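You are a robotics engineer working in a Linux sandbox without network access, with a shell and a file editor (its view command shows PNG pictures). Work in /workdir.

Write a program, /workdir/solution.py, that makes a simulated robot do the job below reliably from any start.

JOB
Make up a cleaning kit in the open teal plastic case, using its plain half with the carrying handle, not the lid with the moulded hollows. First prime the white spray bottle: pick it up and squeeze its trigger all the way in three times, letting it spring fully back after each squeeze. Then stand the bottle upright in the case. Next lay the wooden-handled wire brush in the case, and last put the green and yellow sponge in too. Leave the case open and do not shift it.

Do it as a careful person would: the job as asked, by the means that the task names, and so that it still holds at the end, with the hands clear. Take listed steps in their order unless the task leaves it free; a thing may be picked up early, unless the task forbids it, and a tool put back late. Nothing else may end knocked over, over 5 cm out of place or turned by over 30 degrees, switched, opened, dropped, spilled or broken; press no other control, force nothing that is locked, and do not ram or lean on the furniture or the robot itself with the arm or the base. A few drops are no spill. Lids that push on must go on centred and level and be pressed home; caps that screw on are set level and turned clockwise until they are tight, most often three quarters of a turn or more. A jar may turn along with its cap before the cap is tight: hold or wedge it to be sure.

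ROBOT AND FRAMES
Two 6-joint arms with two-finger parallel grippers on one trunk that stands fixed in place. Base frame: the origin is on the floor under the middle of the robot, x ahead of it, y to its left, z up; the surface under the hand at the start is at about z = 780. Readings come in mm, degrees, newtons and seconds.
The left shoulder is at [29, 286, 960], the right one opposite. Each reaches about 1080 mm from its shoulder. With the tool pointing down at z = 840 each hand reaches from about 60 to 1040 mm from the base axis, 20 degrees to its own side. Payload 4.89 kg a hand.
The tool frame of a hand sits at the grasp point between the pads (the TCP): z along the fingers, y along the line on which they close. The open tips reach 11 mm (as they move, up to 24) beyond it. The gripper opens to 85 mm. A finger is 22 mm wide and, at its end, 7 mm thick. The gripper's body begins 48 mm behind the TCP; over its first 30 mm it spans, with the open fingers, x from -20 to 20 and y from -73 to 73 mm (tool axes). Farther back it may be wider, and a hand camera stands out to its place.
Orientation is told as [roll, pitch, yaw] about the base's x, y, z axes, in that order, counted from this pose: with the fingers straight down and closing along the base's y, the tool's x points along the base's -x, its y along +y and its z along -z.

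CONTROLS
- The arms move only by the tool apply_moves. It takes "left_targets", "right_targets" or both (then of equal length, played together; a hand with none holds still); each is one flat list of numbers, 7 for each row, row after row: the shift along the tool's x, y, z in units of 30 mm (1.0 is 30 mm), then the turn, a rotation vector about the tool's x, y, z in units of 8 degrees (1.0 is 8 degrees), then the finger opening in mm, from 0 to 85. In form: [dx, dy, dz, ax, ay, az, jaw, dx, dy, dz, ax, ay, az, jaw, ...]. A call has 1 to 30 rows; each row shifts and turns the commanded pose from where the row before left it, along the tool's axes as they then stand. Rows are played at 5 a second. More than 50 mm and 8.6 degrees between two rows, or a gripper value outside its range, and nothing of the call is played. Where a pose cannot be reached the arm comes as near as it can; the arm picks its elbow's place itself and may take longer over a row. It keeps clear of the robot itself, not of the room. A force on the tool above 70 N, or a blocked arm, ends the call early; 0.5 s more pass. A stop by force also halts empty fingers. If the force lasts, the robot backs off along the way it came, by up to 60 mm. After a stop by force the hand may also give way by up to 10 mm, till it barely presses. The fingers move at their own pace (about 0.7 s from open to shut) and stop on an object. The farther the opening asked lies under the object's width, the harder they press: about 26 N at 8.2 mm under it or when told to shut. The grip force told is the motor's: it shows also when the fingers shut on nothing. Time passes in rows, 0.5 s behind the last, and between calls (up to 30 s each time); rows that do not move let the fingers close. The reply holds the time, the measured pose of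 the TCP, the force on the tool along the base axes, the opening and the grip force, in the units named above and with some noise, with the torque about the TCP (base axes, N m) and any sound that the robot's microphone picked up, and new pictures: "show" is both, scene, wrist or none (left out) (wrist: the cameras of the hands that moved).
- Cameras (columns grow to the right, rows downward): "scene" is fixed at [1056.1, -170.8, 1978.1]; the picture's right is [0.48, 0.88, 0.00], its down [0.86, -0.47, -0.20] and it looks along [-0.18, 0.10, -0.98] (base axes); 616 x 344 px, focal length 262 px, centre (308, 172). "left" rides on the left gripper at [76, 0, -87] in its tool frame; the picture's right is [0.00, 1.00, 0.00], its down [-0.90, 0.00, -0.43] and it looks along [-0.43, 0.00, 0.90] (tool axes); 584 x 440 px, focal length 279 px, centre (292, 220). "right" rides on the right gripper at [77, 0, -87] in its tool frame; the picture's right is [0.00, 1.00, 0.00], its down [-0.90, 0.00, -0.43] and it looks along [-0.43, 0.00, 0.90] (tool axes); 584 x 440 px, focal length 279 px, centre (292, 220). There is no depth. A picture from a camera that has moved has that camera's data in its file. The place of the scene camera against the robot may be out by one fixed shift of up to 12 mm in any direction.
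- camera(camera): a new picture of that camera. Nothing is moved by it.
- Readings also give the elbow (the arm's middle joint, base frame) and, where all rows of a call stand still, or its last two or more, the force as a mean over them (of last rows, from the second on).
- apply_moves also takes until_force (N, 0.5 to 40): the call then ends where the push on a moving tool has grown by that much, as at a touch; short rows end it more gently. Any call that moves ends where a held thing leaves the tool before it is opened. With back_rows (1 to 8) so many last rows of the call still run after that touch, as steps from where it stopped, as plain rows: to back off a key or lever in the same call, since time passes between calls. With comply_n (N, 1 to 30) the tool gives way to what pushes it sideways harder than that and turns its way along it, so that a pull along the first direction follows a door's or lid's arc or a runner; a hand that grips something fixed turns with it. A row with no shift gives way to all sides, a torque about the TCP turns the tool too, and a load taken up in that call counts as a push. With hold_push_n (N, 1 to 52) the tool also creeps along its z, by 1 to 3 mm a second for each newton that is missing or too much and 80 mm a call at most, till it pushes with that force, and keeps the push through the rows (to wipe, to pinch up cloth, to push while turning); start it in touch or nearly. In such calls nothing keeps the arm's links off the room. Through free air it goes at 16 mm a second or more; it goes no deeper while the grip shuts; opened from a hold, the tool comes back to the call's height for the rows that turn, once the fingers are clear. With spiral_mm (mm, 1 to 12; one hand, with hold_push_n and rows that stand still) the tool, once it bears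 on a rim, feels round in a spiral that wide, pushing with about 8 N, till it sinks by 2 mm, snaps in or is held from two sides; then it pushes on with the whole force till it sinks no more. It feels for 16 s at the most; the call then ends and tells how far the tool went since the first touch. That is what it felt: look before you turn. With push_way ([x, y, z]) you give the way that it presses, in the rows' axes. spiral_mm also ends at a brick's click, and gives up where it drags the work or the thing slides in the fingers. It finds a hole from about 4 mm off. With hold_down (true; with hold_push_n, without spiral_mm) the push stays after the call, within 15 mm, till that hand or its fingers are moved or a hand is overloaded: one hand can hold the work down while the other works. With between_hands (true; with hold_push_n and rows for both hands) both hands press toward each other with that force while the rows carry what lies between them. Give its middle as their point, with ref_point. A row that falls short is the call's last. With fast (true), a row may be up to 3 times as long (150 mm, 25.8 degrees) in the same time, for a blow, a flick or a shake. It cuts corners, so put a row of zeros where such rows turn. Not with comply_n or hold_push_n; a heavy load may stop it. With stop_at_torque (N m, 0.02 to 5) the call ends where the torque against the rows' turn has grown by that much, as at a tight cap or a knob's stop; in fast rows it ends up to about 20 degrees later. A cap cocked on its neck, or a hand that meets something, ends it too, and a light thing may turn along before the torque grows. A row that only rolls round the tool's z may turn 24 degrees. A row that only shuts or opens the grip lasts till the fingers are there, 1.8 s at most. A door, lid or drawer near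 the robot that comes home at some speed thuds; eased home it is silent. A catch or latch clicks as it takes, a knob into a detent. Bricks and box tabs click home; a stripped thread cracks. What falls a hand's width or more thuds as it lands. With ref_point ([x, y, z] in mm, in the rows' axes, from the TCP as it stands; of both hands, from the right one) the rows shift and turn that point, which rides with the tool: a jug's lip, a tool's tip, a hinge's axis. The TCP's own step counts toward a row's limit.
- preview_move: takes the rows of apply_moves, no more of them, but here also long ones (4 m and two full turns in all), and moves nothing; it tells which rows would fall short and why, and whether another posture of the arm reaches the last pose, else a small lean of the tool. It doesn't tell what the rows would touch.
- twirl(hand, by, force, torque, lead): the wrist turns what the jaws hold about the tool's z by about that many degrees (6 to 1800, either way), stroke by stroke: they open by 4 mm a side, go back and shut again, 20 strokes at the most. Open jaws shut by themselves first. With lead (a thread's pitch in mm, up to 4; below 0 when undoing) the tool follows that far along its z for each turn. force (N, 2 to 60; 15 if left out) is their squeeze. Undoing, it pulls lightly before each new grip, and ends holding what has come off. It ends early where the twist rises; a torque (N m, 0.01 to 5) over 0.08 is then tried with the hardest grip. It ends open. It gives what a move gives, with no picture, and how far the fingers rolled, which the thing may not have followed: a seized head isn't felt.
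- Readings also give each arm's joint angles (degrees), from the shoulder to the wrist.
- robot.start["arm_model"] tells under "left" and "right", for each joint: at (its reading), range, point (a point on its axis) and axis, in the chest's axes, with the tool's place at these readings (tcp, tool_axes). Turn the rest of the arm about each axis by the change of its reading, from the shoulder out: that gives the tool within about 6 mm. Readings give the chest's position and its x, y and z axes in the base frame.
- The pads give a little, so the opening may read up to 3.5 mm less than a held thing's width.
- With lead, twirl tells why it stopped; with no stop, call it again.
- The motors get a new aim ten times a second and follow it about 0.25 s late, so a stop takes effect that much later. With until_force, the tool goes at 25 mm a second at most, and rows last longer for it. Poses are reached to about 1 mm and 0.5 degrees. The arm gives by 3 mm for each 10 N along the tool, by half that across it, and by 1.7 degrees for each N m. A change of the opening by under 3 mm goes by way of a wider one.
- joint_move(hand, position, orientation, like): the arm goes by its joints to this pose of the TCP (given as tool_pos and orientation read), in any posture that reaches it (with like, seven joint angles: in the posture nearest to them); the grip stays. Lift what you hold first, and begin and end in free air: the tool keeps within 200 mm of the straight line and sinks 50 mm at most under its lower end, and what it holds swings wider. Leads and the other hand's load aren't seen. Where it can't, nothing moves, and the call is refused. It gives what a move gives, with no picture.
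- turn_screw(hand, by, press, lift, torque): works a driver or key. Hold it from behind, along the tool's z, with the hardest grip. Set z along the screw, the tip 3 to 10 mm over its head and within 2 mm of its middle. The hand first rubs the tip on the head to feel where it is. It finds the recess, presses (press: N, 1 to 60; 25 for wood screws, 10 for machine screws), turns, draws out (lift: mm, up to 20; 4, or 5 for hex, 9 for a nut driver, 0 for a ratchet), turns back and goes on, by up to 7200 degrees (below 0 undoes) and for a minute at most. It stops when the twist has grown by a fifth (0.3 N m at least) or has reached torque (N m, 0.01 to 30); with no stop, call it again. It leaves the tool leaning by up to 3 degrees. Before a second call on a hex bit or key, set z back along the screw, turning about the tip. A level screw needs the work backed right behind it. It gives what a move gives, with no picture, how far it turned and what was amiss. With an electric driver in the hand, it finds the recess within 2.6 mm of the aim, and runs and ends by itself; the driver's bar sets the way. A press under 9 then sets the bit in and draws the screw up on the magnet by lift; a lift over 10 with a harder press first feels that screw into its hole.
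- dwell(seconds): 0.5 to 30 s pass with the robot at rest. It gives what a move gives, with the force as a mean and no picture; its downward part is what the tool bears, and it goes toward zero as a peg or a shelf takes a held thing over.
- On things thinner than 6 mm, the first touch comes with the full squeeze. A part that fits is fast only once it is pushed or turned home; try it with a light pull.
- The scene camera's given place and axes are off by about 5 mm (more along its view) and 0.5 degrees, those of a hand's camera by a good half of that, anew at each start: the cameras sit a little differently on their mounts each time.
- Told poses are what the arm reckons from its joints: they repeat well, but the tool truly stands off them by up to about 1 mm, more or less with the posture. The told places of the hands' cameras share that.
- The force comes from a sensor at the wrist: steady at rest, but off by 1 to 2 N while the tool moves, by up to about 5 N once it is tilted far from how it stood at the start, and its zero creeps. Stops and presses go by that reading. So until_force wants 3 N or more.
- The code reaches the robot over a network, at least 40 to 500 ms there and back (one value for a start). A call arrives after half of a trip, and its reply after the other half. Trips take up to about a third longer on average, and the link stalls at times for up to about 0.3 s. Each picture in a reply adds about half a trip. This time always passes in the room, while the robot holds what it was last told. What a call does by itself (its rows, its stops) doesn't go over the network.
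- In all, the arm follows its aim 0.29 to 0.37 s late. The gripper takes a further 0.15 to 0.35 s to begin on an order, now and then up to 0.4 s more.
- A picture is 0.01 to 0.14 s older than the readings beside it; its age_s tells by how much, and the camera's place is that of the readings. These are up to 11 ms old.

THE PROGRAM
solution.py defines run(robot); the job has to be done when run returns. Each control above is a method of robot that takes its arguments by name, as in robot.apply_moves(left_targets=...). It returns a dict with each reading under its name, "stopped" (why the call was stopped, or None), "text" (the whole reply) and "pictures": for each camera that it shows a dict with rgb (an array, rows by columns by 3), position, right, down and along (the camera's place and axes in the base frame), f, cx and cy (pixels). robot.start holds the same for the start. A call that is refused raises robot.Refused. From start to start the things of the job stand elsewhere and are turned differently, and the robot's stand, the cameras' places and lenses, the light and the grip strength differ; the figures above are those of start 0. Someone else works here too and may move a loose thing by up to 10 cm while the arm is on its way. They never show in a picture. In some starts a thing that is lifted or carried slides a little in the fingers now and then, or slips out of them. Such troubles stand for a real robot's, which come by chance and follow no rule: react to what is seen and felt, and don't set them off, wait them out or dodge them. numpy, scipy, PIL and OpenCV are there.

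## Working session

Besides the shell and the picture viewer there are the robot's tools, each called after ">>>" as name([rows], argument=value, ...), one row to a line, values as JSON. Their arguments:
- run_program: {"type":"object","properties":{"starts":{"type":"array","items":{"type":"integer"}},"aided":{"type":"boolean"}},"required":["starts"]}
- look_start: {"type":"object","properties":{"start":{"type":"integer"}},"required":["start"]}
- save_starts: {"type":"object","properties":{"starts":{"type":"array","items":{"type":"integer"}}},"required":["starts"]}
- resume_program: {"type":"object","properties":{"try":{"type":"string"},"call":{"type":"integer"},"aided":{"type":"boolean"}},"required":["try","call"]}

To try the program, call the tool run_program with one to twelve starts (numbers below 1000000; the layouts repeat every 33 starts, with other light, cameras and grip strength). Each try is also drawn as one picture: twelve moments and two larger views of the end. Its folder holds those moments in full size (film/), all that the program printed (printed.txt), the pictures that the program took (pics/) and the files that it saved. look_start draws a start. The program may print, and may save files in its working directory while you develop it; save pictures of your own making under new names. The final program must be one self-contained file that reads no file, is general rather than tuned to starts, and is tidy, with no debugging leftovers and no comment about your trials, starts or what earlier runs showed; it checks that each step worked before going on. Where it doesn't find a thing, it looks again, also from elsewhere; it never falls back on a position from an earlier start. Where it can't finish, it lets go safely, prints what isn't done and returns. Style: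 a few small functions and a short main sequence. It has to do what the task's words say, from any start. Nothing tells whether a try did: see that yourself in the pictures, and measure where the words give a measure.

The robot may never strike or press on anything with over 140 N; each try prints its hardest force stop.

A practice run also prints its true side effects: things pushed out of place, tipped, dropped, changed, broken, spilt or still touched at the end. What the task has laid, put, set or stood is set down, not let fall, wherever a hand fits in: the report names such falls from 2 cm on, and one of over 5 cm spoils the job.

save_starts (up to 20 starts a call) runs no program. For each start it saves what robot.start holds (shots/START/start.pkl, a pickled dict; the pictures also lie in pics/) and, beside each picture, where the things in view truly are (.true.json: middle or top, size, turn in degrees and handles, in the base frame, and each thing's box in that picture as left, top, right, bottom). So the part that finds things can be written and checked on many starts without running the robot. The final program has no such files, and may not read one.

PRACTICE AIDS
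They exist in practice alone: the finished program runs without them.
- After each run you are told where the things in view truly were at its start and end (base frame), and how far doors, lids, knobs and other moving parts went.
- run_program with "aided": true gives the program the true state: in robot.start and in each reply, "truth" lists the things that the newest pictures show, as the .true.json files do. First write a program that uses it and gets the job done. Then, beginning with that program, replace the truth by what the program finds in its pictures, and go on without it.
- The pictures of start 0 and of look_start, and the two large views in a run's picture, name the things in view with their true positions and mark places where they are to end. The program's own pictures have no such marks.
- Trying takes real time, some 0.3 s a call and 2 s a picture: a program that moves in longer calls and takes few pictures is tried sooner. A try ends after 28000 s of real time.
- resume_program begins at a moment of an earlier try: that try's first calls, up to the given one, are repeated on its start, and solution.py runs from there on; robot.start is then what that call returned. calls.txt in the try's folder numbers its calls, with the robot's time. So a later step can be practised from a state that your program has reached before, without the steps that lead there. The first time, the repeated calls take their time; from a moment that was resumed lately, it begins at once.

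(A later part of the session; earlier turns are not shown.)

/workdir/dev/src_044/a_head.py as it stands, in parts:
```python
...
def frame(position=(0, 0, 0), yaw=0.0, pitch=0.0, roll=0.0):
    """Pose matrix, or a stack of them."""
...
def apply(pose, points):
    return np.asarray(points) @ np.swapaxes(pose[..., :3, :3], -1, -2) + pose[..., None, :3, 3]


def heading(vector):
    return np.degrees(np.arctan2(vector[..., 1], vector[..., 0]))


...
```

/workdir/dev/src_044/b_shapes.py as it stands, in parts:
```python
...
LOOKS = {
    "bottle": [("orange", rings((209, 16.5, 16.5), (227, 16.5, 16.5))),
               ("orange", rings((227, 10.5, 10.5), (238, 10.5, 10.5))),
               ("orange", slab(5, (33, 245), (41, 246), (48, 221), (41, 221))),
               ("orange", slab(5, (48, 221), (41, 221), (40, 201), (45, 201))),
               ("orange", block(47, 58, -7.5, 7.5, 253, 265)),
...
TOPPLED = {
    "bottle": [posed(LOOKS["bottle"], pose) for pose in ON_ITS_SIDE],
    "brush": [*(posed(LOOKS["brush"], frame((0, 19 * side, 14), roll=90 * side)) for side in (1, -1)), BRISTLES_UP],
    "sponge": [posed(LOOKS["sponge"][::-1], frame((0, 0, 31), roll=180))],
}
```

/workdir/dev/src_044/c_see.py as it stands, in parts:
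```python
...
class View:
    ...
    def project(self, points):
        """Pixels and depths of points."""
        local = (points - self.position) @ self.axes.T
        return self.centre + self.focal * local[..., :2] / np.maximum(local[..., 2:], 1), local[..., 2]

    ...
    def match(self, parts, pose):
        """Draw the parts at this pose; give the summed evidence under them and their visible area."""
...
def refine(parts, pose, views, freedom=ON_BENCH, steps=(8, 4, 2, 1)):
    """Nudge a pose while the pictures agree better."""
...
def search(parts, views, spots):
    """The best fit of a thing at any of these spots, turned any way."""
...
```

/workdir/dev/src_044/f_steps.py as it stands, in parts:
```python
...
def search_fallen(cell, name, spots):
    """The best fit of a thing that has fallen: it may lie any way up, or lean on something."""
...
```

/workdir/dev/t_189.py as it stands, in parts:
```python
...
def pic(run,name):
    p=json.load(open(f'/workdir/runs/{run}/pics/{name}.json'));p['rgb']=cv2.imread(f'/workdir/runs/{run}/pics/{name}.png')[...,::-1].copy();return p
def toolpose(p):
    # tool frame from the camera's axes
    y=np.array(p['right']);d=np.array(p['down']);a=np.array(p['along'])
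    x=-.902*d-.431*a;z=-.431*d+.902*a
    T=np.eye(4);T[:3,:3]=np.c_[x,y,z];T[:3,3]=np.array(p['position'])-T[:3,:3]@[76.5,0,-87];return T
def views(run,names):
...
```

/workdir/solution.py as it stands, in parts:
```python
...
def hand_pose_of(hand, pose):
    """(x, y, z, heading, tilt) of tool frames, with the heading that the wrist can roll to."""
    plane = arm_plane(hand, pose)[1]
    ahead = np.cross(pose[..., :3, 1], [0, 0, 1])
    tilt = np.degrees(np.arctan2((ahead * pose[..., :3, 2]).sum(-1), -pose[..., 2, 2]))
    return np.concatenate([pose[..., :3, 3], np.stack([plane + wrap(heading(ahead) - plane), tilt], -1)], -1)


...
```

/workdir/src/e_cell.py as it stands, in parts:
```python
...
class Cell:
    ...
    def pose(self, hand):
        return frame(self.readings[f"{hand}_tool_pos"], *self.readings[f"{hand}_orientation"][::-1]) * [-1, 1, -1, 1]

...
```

>>> run_program(starts=[212,213,214,215,216,217,218,219,220,221,235,239])

```text
start 212: the program ran to its end; ended at 283 s after 107 calls; force stops 0; side effects: none; picture: runs/044_start212/film.png
truly, at the start (base frame, mm): spray bottle middle [803.0, -74.0, 915.0], turned -137.0 degrees; spray bottle trigger middle [830.0, -49.0, 1005.0], turned to -0.0 degrees (shut 0.0, open 20.0); teal tool case top [954.0, -391.0, 788.0], turned 138.0 degrees; wire brush middle [556.0, 237.0, 800.0], turned -157.0 degrees; sponge middle [728.0, 134.0, 796.0]; tool case middle [976.0, -364.0, 816.0], turned 141.0 degrees; inner tool case latch middle [614.0, -609.0, 894.0], turned to 17.0 degrees (shut 0.0, open 100.0); steel surface plate middle [417.0, 35.0, 786.0], turned -45.0 degrees; tool case lid middle [806.0, -574.0, 816.0], turned to 175.0 degrees (shut 0.0, open 175.0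); tester test key middle [849.0, 286.0, 852.0], slid to -0.0 (shut 0.0, open 2.0)
truly, at the end (base frame, mm): spray bottle middle [981.0, -452.0, 923.0], turned -173.0 degrees; teal tool case top [954.0, -391.0, 788.0], turned 138.0 degrees; wire brush middle [976.0, -355.0, 808.0], turned 146.0 degrees; sponge middle [883.0, -380.0, 804.0]; tool case middle [976.0, -364.0, 816.0], turned 141.0 degrees; inner tool case latch middle [614.0, -609.0, 894.0], turned to 17.0 degrees (shut 0.0, open 100.0)
truly, parts that move: spray bottle trigger turns from 0 (shut) to 20 (open) degrees: -0 at the start, -0 to 20 on the way, -0 at the end; inner tool case latch turns from 0 (shut) to 100 (open) degrees: 17 at the start, 17 to 17 on the way, 17 at the end; tool case lid turns from 0 (shut) to 175 (open) degrees: 175 at the start, 175 to 175 on the way, 175 at the end; tester test key slides from 0 (shut) to 2 (open) mm: -0 at the start, -0 to -0 on the way, -0 at the end; tester run key slides from 0 (shut) to 2 (open) mm: -0 at the start, -0 to -0 on the way, -0 at the end; outer tool case latch turns from 0 (shut) to 100 (open) degrees: 17 at the start, 17 to 17 on the way, 17 at the end
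The bottle is primed and the kit is packed.

start 213: the program ran to its end; ended at 818 s after 267 calls; force stops 0; side effects: none; picture: runs/044_start213/film.png
truly, at the start (base frame, mm): spray bottle middle [814.0, 98.0, 915.0], turned -11.0 degrees; spray bottle trigger middle [779.0, 106.0, 1005.0], turned to -0.0 degrees (shut 0.0, open 20.0); teal tool case top [902.0, -271.0, 788.0], turned -36.0 degrees; wire brush middle [511.0, 224.0, 800.0], turned -40.0 degrees; sponge middle [693.0, 170.0, 796.0]; tool case middle [883.0, -300.0, 816.0], turned -33.0 degrees; steel surface plate middle [382.0, 71.0, 786.0], turned -45.0 degrees; tester test key middle [814.0, 322.0, 852.0], slid to -0.0 (shut 0.0, open 2.0); tester run key middle [880.0, 255.0, 852.0], slid to -0.0 (shut 0.0, open 2.0)
truly, at the end (base frame, mm): spray bottle middle [848.0, -185.0, 923.0], turned 147.0 degrees; spray bottle trigger middle [879.0, -205.0, 1013.0], turned to -0.0 degrees (shut 0.0, open 20.0); teal tool case top [902.0, -271.0, 788.0], turned -36.0 degrees; wire brush middle [878.0, -292.0, 802.0], turned 149.0 degrees; sponge middle [958.0, -258.0, 804.0]; tool case middle [883.0, -300.0, 816.0], turned -33.0 degrees
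truly, parts that move: spray bottle trigger turns from 0 (shut) to 20 (open) degrees: -0 at the start, -0 to 20 on the way, -0 at the end; tester test key slides from 0 (shut) to 2 (open) mm: -0 at the start, -0 to -0 on the way, -0 at the end; tester run key slides from 0 (shut) to 2 (open) mm: -0 at the start, -0 to -0 on the way, -0 at the end; outer tool case latch turns from 0 (shut) to 100 (open) degrees: 17 at the start, 17 to 17.1 on the way, 17.1 at the end; tool case lid turns from 0 (shut) to 175 (open) degrees: 175 at the start, 175 to 175 on the way, 175 at the end; inner tool case latch turns from 0 (shut) to 100 (open) degrees: 17 at the start, 17 to 17.1 on the way, 17.1 at the end
Setback: the bottle is no longer between the fingers.
Setback: the bottle is no longer between the fingers.
Setback: the bottle is no longer between the fingers.
Setback: the brush is no longer between the fingers.
Setback: the fingers did not close properly on the brush.
Setback: the brush is not where it was expected.
The bottle is primed and the kit is packed.

start 214: the program ran to its end; ended at 362 s after 136 calls; force stops 0; side effects: none; picture: runs/044_start214/film.png
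truly, at the start (base frame, mm): spray bottle middle [591.0, 28.0, 915.0], turned -79.0 degrees; spray bottle trigger middle [584.0, 64.0, 1005.0], turned to -0.0 degrees (shut 0.0, open 20.0); teal tool case top [864.0, -321.0, 788.0], turned 124.0 degrees; wire brush middle [634.0, 346.0, 800.0], turned 16.0 degrees; sponge middle [693.0, 170.0, 796.0]; tool case middle [892.0, -300.0, 816.0], turned 127.0 degrees; inner tool case latch middle [482.0, -451.0, 894.0], turned to 17.0 degrees (shut 0.0, open 100.0); tester test key middle [814.0, 322.0, 852.0], slid to -0.0 (shut 0.0, open 2.0); tester run key middle [880.0, 255.0, 852.0], slid to -0.0 (shut 0.0, open 2.0); steel surface plate middle [382.0, 71.0, 786.0], turned -45.0 degrees; tool case lid middle [677.0, -463.0, 816.0], turned to 175.0 degrees (shut 0.0, open 175.0)
truly, at the end (base frame, mm): spray bottle middle [882.0, -408.0, 923.0], turned 127.0 degrees; teal tool case top [864.0, -321.0, 788.0], turned 124.0 degrees; wire brush middle [883.0, -294.0, 802.0], turned 123.0 degrees; sponge middle [794.0, -289.0, 804.0]; tool case middle [892.0, -300.0, 816.0], turned 127.0 degrees; inner tool case latch middle [482.0, -451.0, 894.0], turned to 17.0 degrees (shut 0.0, open 100.0); outer tool case latch middle [637.0, -655.0, 894.0], turned to 17.0 degrees (shut 0.0, open 100.0)
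truly, parts that move: spray bottle trigger turns from 0 (shut) to 20 (open) degrees: -0 at the start, -0 to 20 on the way, -0 at the end; inner tool case latch turns from 0 (shut) to 100 (open) degrees: 17 at the start, 17 to 17 on the way, 17 at the end; tester test key slides from 0 (shut) to 2 (open) mm: -0 at the start, -0 to -0 on the way, -0 at the end; tester run key slides from 0 (shut) to 2 (open) mm: -0 at the start, -0 to -0 on the way, -0 at the end; tool case lid turns from 0 (shut) to 175 (open) degrees: 175 at the start, 175 to 175 on the way, 175 at the end; outer tool case latch turns from 0 (shut) to 100 (open) degrees: 17 at the start, 17 to 17 on the way, 17 at the end; grinder switch slides from 0 (shut) to 12 (open) mm: 0 at the start, 0 to 0 on the way, 0 at the end
Setback: the fingers met something on the way down to the brush.
Setback: the brush is no longer between the fingers.
The bottle is primed and the kit is packed.

start 215: the program ran to its end; ended at 405 s after 146 calls; force stops 0; side effects: none; picture: runs/044_start215/film.png
truly, at the start (base frame, mm): spray bottle middle [1030.0, -2.0, 915.0], turned -62.0 degrees; spray bottle trigger middle [1012.0, 30.0, 1005.0], turned to -0.0 degrees (shut 0.0, open 20.0); teal tool case top [865.0, -276.0, 788.0], turned 51.0 degrees; wire brush middle [663.0, 273.0, 800.0], turned 180.0 degrees; sponge middle [764.0, 99.0, 796.0]; tool case middle [893.0, -297.0, 816.0], turned 54.0 degrees; outer tool case latch middle [480.0, -154.0, 894.0], turned to 17.0 degrees (shut 0.0, open 100.0); inner tool case latch middle [632.0, 53.0, 894.0], turned to 17.0 degrees (shut 0.0, open 100.0); tool case lid middle [676.0, -137.0, 816.0], turned to 175.0 degrees (shut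 0.0, open 175.0); tester test key middle [885.0, 251.0, 852.0], slid to -0.0 (shut 0.0, open 2.0)
truly, at the end (base frame, mm): spray bottle middle [879.0, -208.0, 923.0], turned -125.0 degrees; spray bottle trigger middle [901.0, -178.0, 1013.0], turned to -0.0 degrees (shut 0.0, open 20.0); teal tool case top [865.0, -276.0, 788.0], turned 51.0 degrees; wire brush middle [896.0, -305.0, 808.0], turned -126.0 degrees; sponge middle [793.0, -322.0, 804.0]; tool case middle [893.0, -297.0, 816.0], turned 54.0 degrees
truly, parts that move: spray bottle trigger turns from 0 (shut) to 20 (open) degrees: -0 at the start, -0 to 20 on the way, -0 at the end; outer tool case latch turns from 0 (shut) to 100 (open) degrees: 17 at the start, 17 to 17 on the way, 17 at the end; inner tool case latch turns from 0 (shut) to 100 (open) degrees: 17 at the start, 17 to 17 on the way, 17 at the end; tool case lid turns from 0 (shut) to 175 (open) degrees: 175 at the start, 175 to 175 on the way, 175 at the end; tester test key slides from 0 (shut) to 2 (open) mm: -0 at the start, -0 to -0 on the way, -0 at the end; tester run key slides from 0 (shut) to 2 (open) mm: -0 at the start, -0 to -0 on the way, -0 at the end
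Setback: the fingers did not close properly on the brush.
The bottle is primed and the kit is packed.

start 216: the program ran to its end; ended at 295 s after 103 calls; force stops 0; side effects: none; picture: runs/044_start216/film.png
truly, at the start (base frame, mm): spray bottle middle [1007.0, 31.0, 915.0], turned 130.0 degrees; spray bottle trigger middle [1030.0, 2.0, 1005.0], turned to -0.0 degrees (shut 0.0, open 20.0); teal tool case top [898.0, -377.0, 788.0], turned -125.0 degrees; wire brush middle [637.0, 316.0, 800.0], turned -113.0 degrees; sponge middle [728.0, 134.0, 796.0]; tool case middle [869.0, -359.0, 816.0], turned -122.0 degrees; tester test key middle [849.0, 286.0, 852.0], slid to -0.0 (shut 0.0, open 2.0); tester run key middle [916.0, 220.0, 852.0], slid to -0.0 (shut 0.0, open 2.0); steel surface plate middle [417.0, 35.0, 786.0], turned -45.0 degrees
truly, at the end (base frame, mm): spray bottle middle [907.0, -455.0, 923.0], turned -122.0 degrees; spray bottle trigger middle [926.0, -424.0, 1013.0], turned to -0.0 degrees (shut 0.0, open 20.0); teal tool case top [898.0, -377.0, 788.0], turned -125.0 degrees; wire brush middle [867.0, -350.0, 808.0], turned 58.0 degrees; sponge middle [965.0, -338.0, 804.0]; tool case middle [869.0, -359.0, 816.0], turned -122.0 degrees
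truly, parts that move: spray bottle trigger turns from 0 (shut) to 20 (open) degrees: -0 at the start, -0 to 20 on the way, -0 at the end; tester test key slides from 0 (shut) to 2 (open) mm: -0 at the start, -0 to -0 on the way, -0 at the end; tester run key slides from 0 (shut) to 2 (open) mm: -0 at the start, -0 to -0 on the way, -0 at the end; tool case lid turns from 0 (shut) to 175 (open) degrees: 175 at the start, 175 to 175 on the way, 175 at the end; inner tool case latch turns from 0 (shut) to 100 (open) degrees: 17 at the start, 17 to 17 on the way, 17 at the end; outer tool case latch turns from 0 (shut) to 100 (open) degrees: 17 at the start, 17 to 17 on the way, 17 at the end
The bottle is primed and the kit is packed.

start 217: the program ran to its end; ended at 1955 s after 492 calls; force stops 0; side effects: none; picture: runs/044_start217/film.png
truly, at the start (base frame, mm): spray bottle middle [701.0, -41.0, 915.0], turned 87.0 degrees; spray bottle trigger middle [698.0, -78.0, 1005.0], turned to -0.0 degrees (shut 0.0, open 20.0); teal tool case top [1055.0, -346.0, 788.0], turned -21.0 degrees; wire brush middle [611.0, 168.0, 800.0], turned -55.0 degrees; sponge middle [799.0, 134.0, 796.0]; tool case middle [1044.0, -379.0, 816.0], turned -18.0 degrees; steel surface plate middle [488.0, 35.0, 786.0], turned -45.0 degrees
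truly, at the end (base frame, mm): spray bottle middle [739.0, -68.0, 915.0], turned 108.0 degrees; teal tool case top [1055.0, -346.0, 788.0], turned -21.0 degrees; wire brush middle [611.0, 168.0, 800.0], turned -55.0 degrees; sponge middle [799.0, 134.0, 796.0]; tool case middle [1044.0, -379.0, 816.0], turned -18.0 degrees; steel surface plate middle [488.0, 35.0, 786.0], turned -45.0 degrees
truly, parts that move: spray bottle trigger turns from 0 (shut) to 20 (open) degrees: -0 at the start, -0 to -0 on the way, -0 at the end; outer tool case latch turns from 0 (shut) to 100 (open) degrees: 17 at the start, 17 to 17 on the way, 17 at the end; tester run key slides from 0 (shut) to 2 (open) mm: -0 at the start, -0 to -0 on the way, -0 at the end; tester test key slides from 0 (shut) to 2 (open) mm: -0 at the start, -0 to -0 on the way, -0 at the end
Setback: the bottle is no longer between the fingers.
Setback: the fallen bottle is not where it was expected.
Setback: the fallen bottle is not where it was expected.
Setback: the fallen bottle is not where it was expected.
Setback: the fallen bottle is not where it was expected.
Setback: the fallen bottle is not where it was expected.
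Setback: the fallen bottle is not where it was expected.
Setback: the fallen bottle is not where it was expected.
Setback: the fallen bottle is not where it was expected.
Setback: the fallen bottle is not where it was expected.
Setback: the fallen bottle is not where it was expected.
Setback: the fallen bottle is not where it was expected.
Setback: the fallen bottle is not where it was expected.
Setback: the fallen bottle is not where it was expected.
Setback: the fallen bottle is not where it was expected.
Setback: the fallen bottle is not where it was expected.
Setback: the fallen bottle is not where it was expected.
Setback: the fallen bottle is not where it was expected.
Setback: the fallen bottle is not where it was expected.
Setback: the fallen bottle is not where it was expected.
Not finished: 0 of 3 squeezes made; not packed: bottle, brush, sponge.

start 218: the program ran to its end; ended at 442 s after 150 calls; force stops 0; side effects: none; picture: runs/044_start218/film.png
truly, at the start (base frame, mm): spray bottle middle [876.0, 41.0, 915.0], turned -22.0 degrees; spray bottle trigger middle [843.0, 56.0, 1005.0], turned to -0.0 degrees (shut 0.0, open 20.0); teal tool case top [962.0, -317.0, 788.0], turned -47.0 degrees; wire brush middle [683.0, 308.0, 800.0], turned -106.0 degrees; sponge middle [764.0, 99.0, 796.0]; tool case middle [938.0, -342.0, 816.0], turned -43.0 degrees; steel surface plate middle [453.0, 0.0, 786.0], turned -45.0 degrees
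truly, at the end (base frame, mm): spray bottle middle [926.0, -228.0, 923.0], turned 137.0 degrees; teal tool case top [962.0, -317.0, 788.0], turned -47.0 degrees; wire brush middle [934.0, -342.0, 808.0], turned -43.0 degrees; sponge middle [1024.0, -323.0, 804.0]; tool case middle [938.0, -342.0, 816.0], turned -43.0 degrees
truly, parts that move: spray bottle trigger turns from 0 (shut) to 20 (open) degrees: -0 at the start, -0 to 20 on the way, -0 at the end; tester run key slides from 0 (shut) to 2 (open) mm: -0 at the start, -0 to -0 on the way, -0 at the end; tester test key slides from 0 (shut) to 2 (open) mm: -0 at the start, -0 to -0 on the way, -0 at the end; outer tool case latch turns from 0 (shut) to 100 (open) degrees: 17 at the start, 17 to 17 on the way, 17 at the end; tool case lid turns from 0 (shut) to 175 (open) degrees: 175 at the start, 175 to 175 on the way, 175 at the end; inner tool case latch turns from 0 (shut) to 100 (open) degrees: 17 at the start, 17 to 17 on the way, 17 at the end
Setback: the brush is no longer between the fingers.
The bottle is primed and the kit is packed.

start 219: the program ran to its end; ended at 475 s after 179 calls; force stops 0; side effects: none; picture: runs/044_start219/film.png
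truly, at the start (base frame, mm): spray bottle middle [842.0, -105.0, 915.0], turned -59.0 degrees; teal tool case top [985.0, -385.0, 788.0], turned 129.0 degrees; wire brush middle [664.0, 410.0, 800.0], turned 39.0 degrees; sponge middle [728.0, 135.0, 796.0]; tool case middle [1011.0, -362.0, 816.0], turned 132.0 degrees; steel surface plate middle [417.0, 36.0, 786.0], turned -45.0 degrees; inner tool case latch middle [615.0, -547.0, 894.0], turned to 17.0 degrees (shut 0.0, open 100.0); tester test key middle [849.0, 287.0, 852.0], slid to -0.0 (shut 0.0, open 2.0); tester run key middle [916.0, 220.0, 852.0], slid to -0.0 (shut 0.0, open 2.0)
truly, at the end (base frame, mm): spray bottle middle [1013.0, -474.0, 923.0], turned 147.0 degrees; spray bottle trigger middle [1043.0, -494.0, 1013.0], turned to -0.0 degrees (shut 0.0, open 20.0); teal tool case top [985.0, -385.0, 788.0], turned 129.0 degrees; wire brush middle [1017.0, -371.0, 808.0], turned -52.0 degrees; sponge middle [920.0, -363.0, 804.0]; tool case middle [1011.0, -362.0, 816.0], turned 132.0 degrees; inner tool case latch middle [615.0, -547.0, 894.0], turned to 17.0 degrees (shut 0.0, open 100.0)
truly, parts that move: inner tool case latch turns from 0 (shut) to 100 (open) degrees: 17 at the start, 17 to 17 on the way, 17 at the end; tester test key slides from 0 (shut) to 2 (open) mm: -0 at the start, -0 to -0 on the way, -0 at the end; tester run key slides from 0 (shut) to 2 (open) mm: -0 at the start, -0 to -0 on the way, -0 at the end; spray bottle trigger turns from 0 (shut) to 20 (open) degrees: -0 at the start, -0 to 20 on the way, -0 at the end; tool case lid turns from 0 (shut) to 175 (open) degrees: 175 at the start, 175 to 175 on the way, 175 at the end; outer tool case latch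 turns from 0 (shut) to 100 (open) degrees: 17 at the start, 17 to 17 on the way, 17 at the end
Setback: the bottle is no longer between the fingers.
Setback: the brush is no longer between the fingers.
Setback: the brush is no longer between the fingers.
The bottle is primed and the kit is packed.

start 220: the program ran to its end; ended at 282 s after 105 calls; force stops 0; side effects: none; picture: runs/044_start220/film.png
truly, at the start (base frame, mm): spray bottle middle [1002.0, 141.0, 915.0], turned -154.0 degrees; spray bottle trigger middle [1035.0, 157.0, 1005.0], turned to -0.0 degrees (shut 0.0, open 20.0); teal tool case top [878.0, -321.0, 788.0], turned 127.0 degrees; wire brush middle [525.0, 218.0, 800.0], turned -171.0 degrees; sponge middle [728.0, 134.0, 796.0]; tool case middle [905.0, -299.0, 816.0], turned 131.0 degrees; inner tool case latch middle [504.0, -472.0, 894.0], turned to 17.0 degrees (shut 0.0, open 100.0); tool case lid middle [699.0, -473.0, 816.0], turned to 175.0 degrees (shut 0.0, open 175.0); outer tool case latch middle [670.0, -667.0, 894.0], turned to 17.0 degrees (shut 0.0, open 100.0); steel surface plate middle [417.0, 35.0, 786.0], turned -45.0 degrees; tester test key middle [849.0, 286.0, 852.0], slid to -0.0 (shut 0.0, open 2.0)
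truly, at the end (base frame, mm): spray bottle middle [906.0, -410.0, 923.0], turned 131.0 degrees; spray bottle trigger middle [930.0, -438.0, 1013.0], turned to -0.0 degrees (shut 0.0, open 20.0); teal tool case top [878.0, -321.0, 788.0], turned 127.0 degrees; wire brush middle [905.0, -295.0, 808.0], turned 131.0 degrees; sponge middle [814.0, -299.0, 804.0]; tool case middle [905.0, -299.0, 816.0], turned 130.0 degrees; inner tool case latch middle [504.0, -472.0, 894.0], turned to 17.0 degrees (shut 0.0, open 100.0); outer tool case latch middle [670.0, -667.0, 894.0], turned to 17.0 degrees (shut 0.0, open 100.0)
truly, parts that move: spray bottle trigger turns from 0 (shut) to 20 (open) degrees: -0 at the start, -0 to 20 on the way, -0 at the end; inner tool case latch turns from 0 (shut) to 100 (open) degrees: 17 at the start, 17 to 17 on the way, 17 at the end; tool case lid turns from 0 (shut) to 175 (open) degrees: 175 at the start, 175 to 175 on the way, 175 at the end; outer tool case latch turns from 0 (shut) to 100 (open) degrees: 17 at the start, 17 to 17 on the way, 17 at the end; tester test key slides from 0 (shut) to 2 (open) mm: -0 at the start, -0 to -0 on the way, -0 at the end; tester run key slides from 0 (shut) to 2 (open) mm: -0 at the start, -0 to -0 on the way, -0 at the end; grinder collet turns from 0 (shut) to 360 (open) degrees: 0 at the start, 0 to 0 on the way, 0 at the end; grinder switch slides from 0 (shut) to 12 (open) mm: 0 at the start, 0 to 0 on the way, 0 at the end
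The bottle is primed and the kit is packed.

start 221: the program ran to its end; ended at 311 s after 106 calls; force stops 0; side effects: none; picture: runs/044_start221/film.png
truly, at the start (base frame, mm): spray bottle middle [788.0, 4.0, 915.0], turned -31.0 degrees; spray bottle trigger middle [757.0, 23.0, 1005.0], turned to -0.0 degrees (shut 0.0, open 20.0); teal tool case top [845.0, -378.0, 788.0], turned 124.0 degrees; wire brush middle [564.0, 9.0, 800.0], turned 44.0 degrees; sponge middle [728.0, 134.0, 796.0]; tool case middle [873.0, -357.0, 816.0], turned 127.0 degrees; inner tool case latch middle [463.0, -509.0, 894.0], turned to 17.0 degrees (shut 0.0, open 100.0); steel surface plate middle [417.0, 35.0, 786.0], turned -45.0 degrees; tool case lid middle [658.0, -520.0, 816.0], turned to 175.0 degrees (shut 0.0, open 175.0)
truly, at the end (base frame, mm): spray bottle middle [865.0, -460.0, 923.0], turned -68.0 degrees; spray bottle trigger middle [851.0, -426.0, 1013.0], turned to -0.0 degrees (shut 0.0, open 20.0); teal tool case top [845.0, -378.0, 788.0], turned 124.0 degrees; wire brush middle [874.0, -353.0, 808.0], turned 128.0 degrees; sponge middle [784.0, -350.0, 804.0]; tool case middle [873.0, -357.0, 816.0], turned 127.0 degrees; inner tool case latch middle [463.0, -509.0, 894.0], turned to 17.0 degrees (shut 0.0, open 100.0); outer tool case latch middle [618.0, -712.0, 894.0], turned to 17.0 degrees (shut 0.0, open 100.0); tool case lid middle [658.0, -520.0, 816.0], turned to 175.0 degrees (shut 0.0, open 175.0)
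truly, parts that move: spray bottle trigger turns from 0 (shut) to 20 (open) degrees: -0 at the start, -0 to 20 on the way, -0 at the end; inner tool case latch turns from 0 (shut) to 100 (open) degrees: 17 at the start, 17 to 17 on the way, 17 at the end; tool case lid turns from 0 (shut) to 175 (open) degrees: 175 at the start, 175 to 175 on the way, 175 at the end; tester run key slides from 0 (shut) to 2 (open) mm: -0 at the start, -0 to -0 on the way, -0 at the end; tester test key slides from 0 (shut) to 2 (open) mm: -0 at the start, -0 to -0 on the way, -0 at the end; outer tool case latch turns from 0 (shut) to 100 (open) degrees: 17 at the start, 17 to 17 on the way, 17 at the end
The bottle is primed and the kit is packed.

start 235: the program ran to its end; ended at 407 s after 138 calls; force stops 0; side effects: none; picture: runs/044_start235/film.png
truly, at the start (base frame, mm): spray bottle middle [687.0, -52.0, 915.0], turned -72.0 degrees; spray bottle trigger middle [676.0, -17.0, 1005.0], turned to -0.0 degrees (shut 0.0, open 20.0); teal tool case top [1075.0, -369.0, 788.0], turned 42.0 degrees; wire brush middle [675.0, 350.0, 800.0], turned -129.0 degrees; sponge middle [799.0, 134.0, 796.0]; tool case middle [1099.0, -393.0, 816.0], turned 46.0 degrees; outer tool case latch middle [712.0, -193.0, 894.0], turned to 17.0 degrees (shut 0.0, open 100.0); steel surface plate middle [488.0, 35.0, 786.0], turned -45.0 degrees; inner tool case latch middle [891.0, -10.0, 894.0], turned to 17.0 degrees (shut 0.0, open 100.0); tester test key middle [920.0, 286.0, 852.0], slid to -0.0 (shut 0.0, open 2.0); tester run key middle [986.0, 220.0, 852.0], slid to -0.0 (shut 0.0, open 2.0)
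truly, at the end (base frame, mm): spray bottle middle [1094.0, -297.0, 923.0], turned -149.0 degrees; spray bottle trigger middle [1125.0, -278.0, 1013.0], turned to -0.0 degrees (shut 0.0, open 20.0); teal tool case top [1075.0, -369.0, 788.0], turned 42.0 degrees; wire brush middle [1098.0, -407.0, 808.0], turned -141.0 degrees; sponge middle [992.0, -397.0, 804.0]; tool case middle [1099.0, -393.0, 816.0], turned 46.0 degrees
truly, parts that move: spray bottle trigger turns from 0 (shut) to 20 (open) degrees: -0 at the start, -0 to 20 on the way, -0 at the end; outer tool case latch turns from 0 (shut) to 100 (open) degrees: 17 at the start, 17 to 17.1 on the way, 17.1 at the end; inner tool case latch turns from 0 (shut) to 100 (open) degrees: 17 at the start, 17 to 17.1 on the way, 17.1 at the end; tester test key slides from 0 (shut) to 2 (open) mm: -0 at the start, -0 to -0 on the way, -0 at the end; tester run key slides from 0 (shut) to 2 (open) mm: -0 at the start, -0 to -0 on the way, -0 at the end; tool case lid turns from 0 (shut) to 175 (open) degrees: 175 at the start, 175 to 175 on the way, 175 at the end; carton bottom flap turns from -100 (shut) to 30 (open) degrees: 0.1 at the start, 0.1 to 0.1 on the way, 0.1 at the end; carton top flap turns from -60 (shut) to 65 (open) degrees: 0 at the start, 0 to 0 on the way, 0 at the end
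Setback: the brush met something on the way down.
Setback: the brush is not where it was expected.
The bottle is primed and the kit is packed.

start 239: the program ran to its end; ended at 273 s after 104 calls; force stops 0; side effects: none; picture: runs/044_start239/film.png
truly, at the start (base frame, mm): spray bottle middle [1074.0, 92.0, 915.0], turned 164.0 degrees; spray bottle trigger middle [1109.0, 82.0, 1005.0], turned to -0.0 degrees (shut 0.0, open 20.0); teal tool case top [992.0, -401.0, 788.0], turned -152.0 degrees; wire brush middle [564.0, 150.0, 800.0], turned 168.0 degrees; sponge middle [764.0, 99.0, 796.0]; tool case middle [974.0, -371.0, 816.0], turned -149.0 degrees; tester test key middle [885.0, 251.0, 852.0], slid to -0.0 (shut 0.0, open 2.0); steel surface plate middle [453.0, 0.0, 786.0], turned -45.0 degrees
truly, at the end (base frame, mm): spray bottle middle [958.0, -479.0, 923.0], turned -164.0 degrees; spray bottle trigger middle [994.0, -469.0, 1013.0], turned to -0.0 degrees (shut 0.0, open 20.0); teal tool case top [992.0, -401.0, 788.0], turned -152.0 degrees; wire brush middle [964.0, -360.0, 808.0], turned -141.0 degrees; sponge middle [1074.0, -379.0, 804.0]; tool case middle [974.0, -371.0, 816.0], turned -149.0 degrees
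truly, parts that move: spray bottle trigger turns from 0 (shut) to 20 (open) degrees: -0 at the start, -0 to 20 on the way, -0 at the end; tester test key slides from 0 (shut) to 2 (open) mm: -0 at the start, -0 to -0 on the way, -0 at the end; tester run key slides from 0 (shut) to 2 (open) mm: -0 at the start, -0 to -0 on the way, -0 at the end; grinder collet turns from 0 (shut) to 360 (open) degrees: 0 at the start, 0 to 0 on the way, 0 at the end; tool case lid turns from 0 (shut) to 175 (open) degrees: 175 at the start, 175 to 175 on the way, 175 at the end; inner tool case latch turns from 0 (shut) to 100 (open) degrees: 17 at the start, 17 to 17 on the way, 17 at the end; outer tool case latch turns from 0 (shut) to 100 (open) degrees: 17 at the start, 17 to 17 on the way, 17 at the end; carton bottom flap turns from -100 (shut) to 30 (open) degrees: 0.1 at the start, 0.1 to 0.1 on the way, 0.1 at the end
The bottle is primed and the kit is packed.
```

```bash
cd /workdir/dev; ls ../runs/044_start217/pics | grep png | head -32 | tr '\n' ' '; cat > t_217.py <<'E'
from t_189 import *
import os,types,time
np.set_printoptions(suppress=True,precision=1)
run='044_start217'
names=[n[:-4] for n in sorted(os.listdir(f'/workdir/runs/{run}/pics')) if n.endswith('png') and not n.startswith('000')][:40]
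vs=views(run,names)
def unit(a):return np.array([np.cos(np.radians(a)),np.sin(np.radians(a)),0])
C=frame(np.array([1044,-379,816.])+151*unit(-18+90)-[0,0,36],-18)
B=frame(np.array([739,-68,780.])-3.5*unit(288),288)
if __name__=='__main__':
    ks=[k for k,n in enumerate(names) if 'scene' in n]
    for k in ks[1:4]:
        ov=vs[k-2:k+4];print([v.name for v in ov])
        c=types.SimpleNamespace(overview=ov,berths={},looks=dict(LOOKS),things={'case':C,'bottle':B})
        f=search_fallen(c,'bottle',spots);kind=[i for i,p in enumerate([LOOKS['bottle'],*TOPPLED['bottle']]) if p is f.parts]
        tr=refine(LOOKS['bottle'],B,ov);s=search(LOOKS['bottle'],ov,spots)
        print(kind,f.pose[:3,3],heading(f.pose[:3,0]).round(),np.degrees(np.arcsin(f.pose[2,0])).round(),round(f.evidence),f.area,'| true',tr.pose[:3,3],heading(tr.pose[:3,0]).round(),round(tr.evidence),tr.area,'| search',s.pose[:3,3],heading(s.pose[:3,0]).round(),round(s.evidence))
        print([(np.round(v.match(f.parts,f.pose)).tolist(),np.round(v.match(tr.parts,tr.pose)).tolist()) for v in ov])
        if k==ks[1]:
            tiles=[]
            for v in ov:
                im=v.pic['rgb'][...,::-1].copy();e=np.dstack([np.uint8((v.evidence[c]+1)*127) for c in('white','white','orange')])
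                for I in(im,e):
                  for parts,pose,col in((f.parts,f.pose,(0,0,255)),(tr.parts,tr.pose,(0,255,0))):
                    for _,c in parts:cv2.polylines(I,[cv2.convexHull(np.int32(v.project(apply(pose,c))[0]))],True,col,1)
                u=np.int32(v.project(tr.pose[None,:3,3]+[0,0,130])[0][0]);pad=lambda I:np.pad(I,((300,300),(300,300),(0,0)))[u[1]+300-130:u[1]+300+130,u[0]+300-130:u[0]+300+130]
                tiles.append(np.vstack([pad(im),pad(e)]))
            cv2.imwrite('/workdir/view/a.png',np.hstack([t for t in tiles if t.shape[:2]==(520,260)]))
E
python3 t_217.py
```

```text
000_left.png 000_right.png 000_scene.png 004_left.png 005_right.png 006_scene.png 009_right.png 013_left.png 014_right.png 015_scene.png 020_right.png 036_left.png 037_right.png 039_scene.png 042_right.png 046_right.png 048_right.png 052_left.png 053_right.png 054_scene.png 057_right.png 060_right.png 064_right.png 072_left.png 073_right.png 074_scene.png 076_right.png 080_right.png 082_right.png 086_left.png 087_right.png 088_scene.png ['013_left', '014_right', '015_scene', '020_right', '036_left', '037_right']
[0] [701.8 -35.8 780. ] -94.0 0.0 10815 32196.0 | true [701.1 -35.3 780. ] -94.0 10758 32292.0 | search [701.5 -34.4 780. ] -93.0 10677
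[([4118.0, 6960.0], [4085.0, 6931.0]), ([2996.0, 6164.0], [2809.0, 6226.0]), ([353.0, 1068.0], [352.0, 1071.0]), ([6701.0, 7499.0], [6945.0, 7491.0]), ([-956.0, 6067.0], [-1014.0, 6084.0]), ([-2397.0, 4438.0], [-2419.0, 4489.0])]
['036_left', '037_right', '039_scene', '042_right', '046_right', '048_right']
[0] [739.  -65.7 780. ] -76.0 0.0 13815 44690.0 | true [739.3 -65.3 780. ] -76.0 13819 44579.0 | search [739.8 -65.9 780. ] -76.0 13672
[([1513.0, 4452.0], [1518.0, 4463.0]), ([1096.0, 4703.0], [1077.0, 4724.0]), ([270.0, 869.0], [271.0, 854.0]), ([0.0, 0.0], [0.0, 0.0]), ([5828.0, 16755.0], [5803.0, 16749.0]), ([5108.0, 17911.0], [5150.0, 17789.0])]
['052_left', '053_right', '054_scene', '057_right', '060_right', '064_right']
[0] [738.  -65.6 780. ] -74.0 0.0 13034 41653.0 | true [738.3 -65.6 780. ] -75.0 13028 41569.0 | search [739.9 -65.8 780. ] -76.0 12640
[([1966.0, 4308.0], [1959.0, 4365.0]), ([1633.0, 5965.0], [1639.0, 5943.0]), ([291.0, 858.0], [286.0, 865.0]), ([4775.0, 15361.0], [4837.0, 15239.0]), ([4369.0, 15161.0], [4307.0, 15157.0]), ([0.0, 0.0], [0.0, 0.0])]
```

View /workdir/view/a.png

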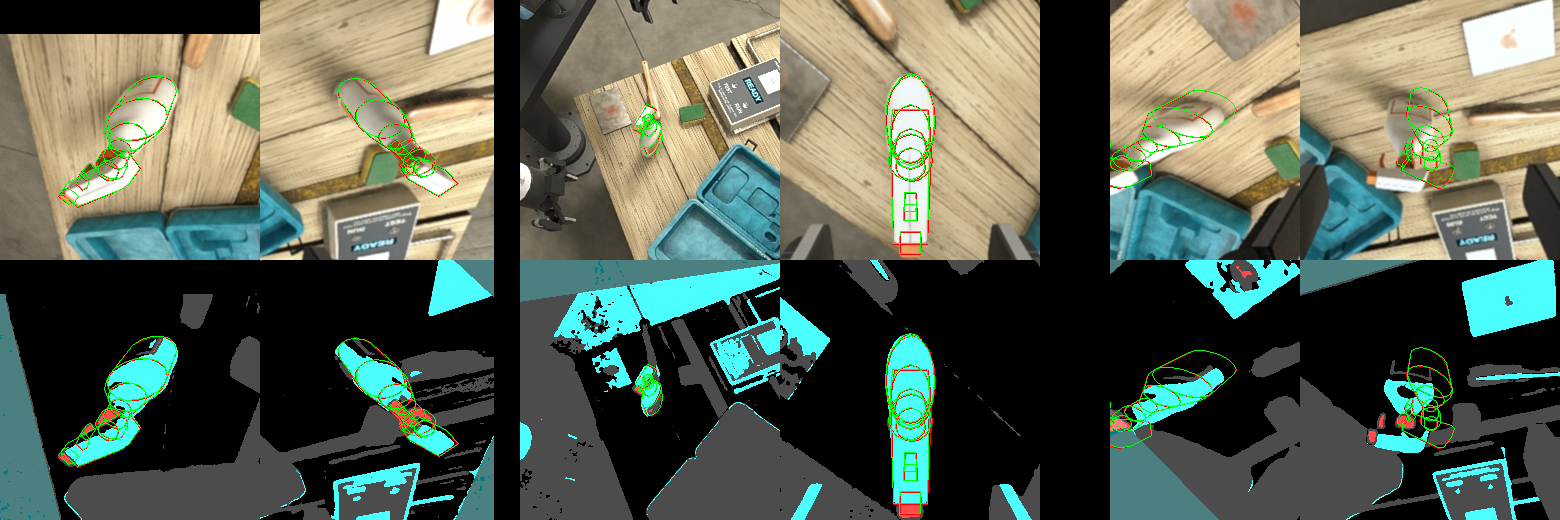

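```bash
cd /workdir/dev; cat > t_217b.py <<'E'
from t_217 import *
V={v.name:v for v in vs}
for n in('064_right','082_right'):print(n,hand_pose_of('right',toolpose(V[n].pic)))
def grp(a,b):return [v for n,v in V.items() if a<=int(n[:3])<=b]
import solution as S
allfits=[]
bf=S.best_fit
def spy(fits):
    if len(fits)>6:allfits[:]=fits
    return bf(fits)
S.best_fit=spy
ov=grp(36,60)
c=types.SimpleNamespace(overview=ov,berths={},looks=dict(LOOKS),things={'case':C,'bottle':B})
f=search_fallen(c,'bottle',spots)
for g in allfits:print([i for i,p in enumerate([LOOKS['bottle'],*TOPPLED['bottle']]) if p is g.parts],g.pose[:3,3],heading(g.pose[:3,0]).round(),np.degrees(np.arcsin(g.pose[2,0])).round(),round(g.evidence),g.area,round(g.evidence/g.area,2))
tr=refine(LOOKS['bottle'],B,ov);print('true',tr.evidence,tr.area)
print([(v.name,np.round(v.match(f.parts,f.pose)).tolist(),np.round(v.match(tr.parts,tr.pose)).tolist()) for v in ov])
tiles=[]
for v in [V[n] for n in('036_left','046_right','048_right','057_right','060_right','064_right')]:
    im=v.pic['rgb'][...,::-1].copy();e=np.dstack([np.uint8((v.evidence[c]+1)*127) for c in('white','white','orange')])
    for I in(im,e):
      for parts,pose,col in((f.parts,f.pose,(0,0,255)),(tr.parts,tr.pose,(0,255,0))):
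        for _,c in parts:
            px,d=v.project(apply(pose,c))
            if d.min()>15:cv2.polylines(I,[cv2.convexHull(np.int32(px))],True,col,1)
    tiles.append(cv2.resize(np.vstack([im,e]),None,fx=.5,fy=.5,interpolation=cv2.INTER_AREA))
cv2.imwrite('/workdir/view/a.png',np.hstack(tiles))
E
python3 t_217b.py
```

```text
064_right [422.7 111.6 899.5 -47.1 -10. ]
082_right [ 430.6   10.5 1106.8   36.2    7.7]
[0] [738.3 -65.2 780. ] -74.0 0.0 21376 86408.0 0.25
[0] [738.3 -65.2 780. ] -75.0 0.0 26725 86402.0 0.31
[1] [551.9 -28.6 786.8] 132.0 -4.0 25091 63352.0 0.4
[1] [550.8 -26.8 780. ] 133.0 0.0 31760 63254.0 0.5
[2] [376.1 159.8 779.5] -45.0 12.0 2229 66091.0 0.03
[2] [368.3 170.4 780. ] -44.0 0.0 7590 66321.0 0.11
[0] [769.6 -81.7 787.6] -113.0 8.0 -8142 75739.0 -0.11
[0] [738.9 -65.2 780. ] -76.0 0.0 26737 86176.0 0.31
[0] [750.8 -59.9 781.7] -72.0 -0.0 22592 82706.0 0.27
[0] [739.1 -65.6 780. ] -75.0 0.0 26747 86036.0 0.31
true 26714.801029205322 86318.0
[('036_left', [440.0, 9771.0], [1538.0, 4386.0]), ('037_right', [2934.0, 6986.0], [1080.0, 4732.0]), ('039_scene', [435.0, 1633.0], [283.0, 858.0]), ('042_right', [0.0, 0.0], [0.0, 0.0]), ('046_right', [2701.0, 5332.0], [5634.0, 16943.0]), ('048_right', [7224.0, 9217.0], [5162.0, 17795.0]), ('052_left', [1668.0, 6166.0], [1966.0, 4338.0]), ('053_right', [3582.0, 4092.0], [1633.0, 5980.0]), ('054_scene', [330.0, 1633.0], [287.0, 858.0]), ('057_right', [4636.0, 8555.0], [4817.0, 15290.0]), ('060_right', [7811.0, 9869.0], [4313.0, 15138.0])]
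```

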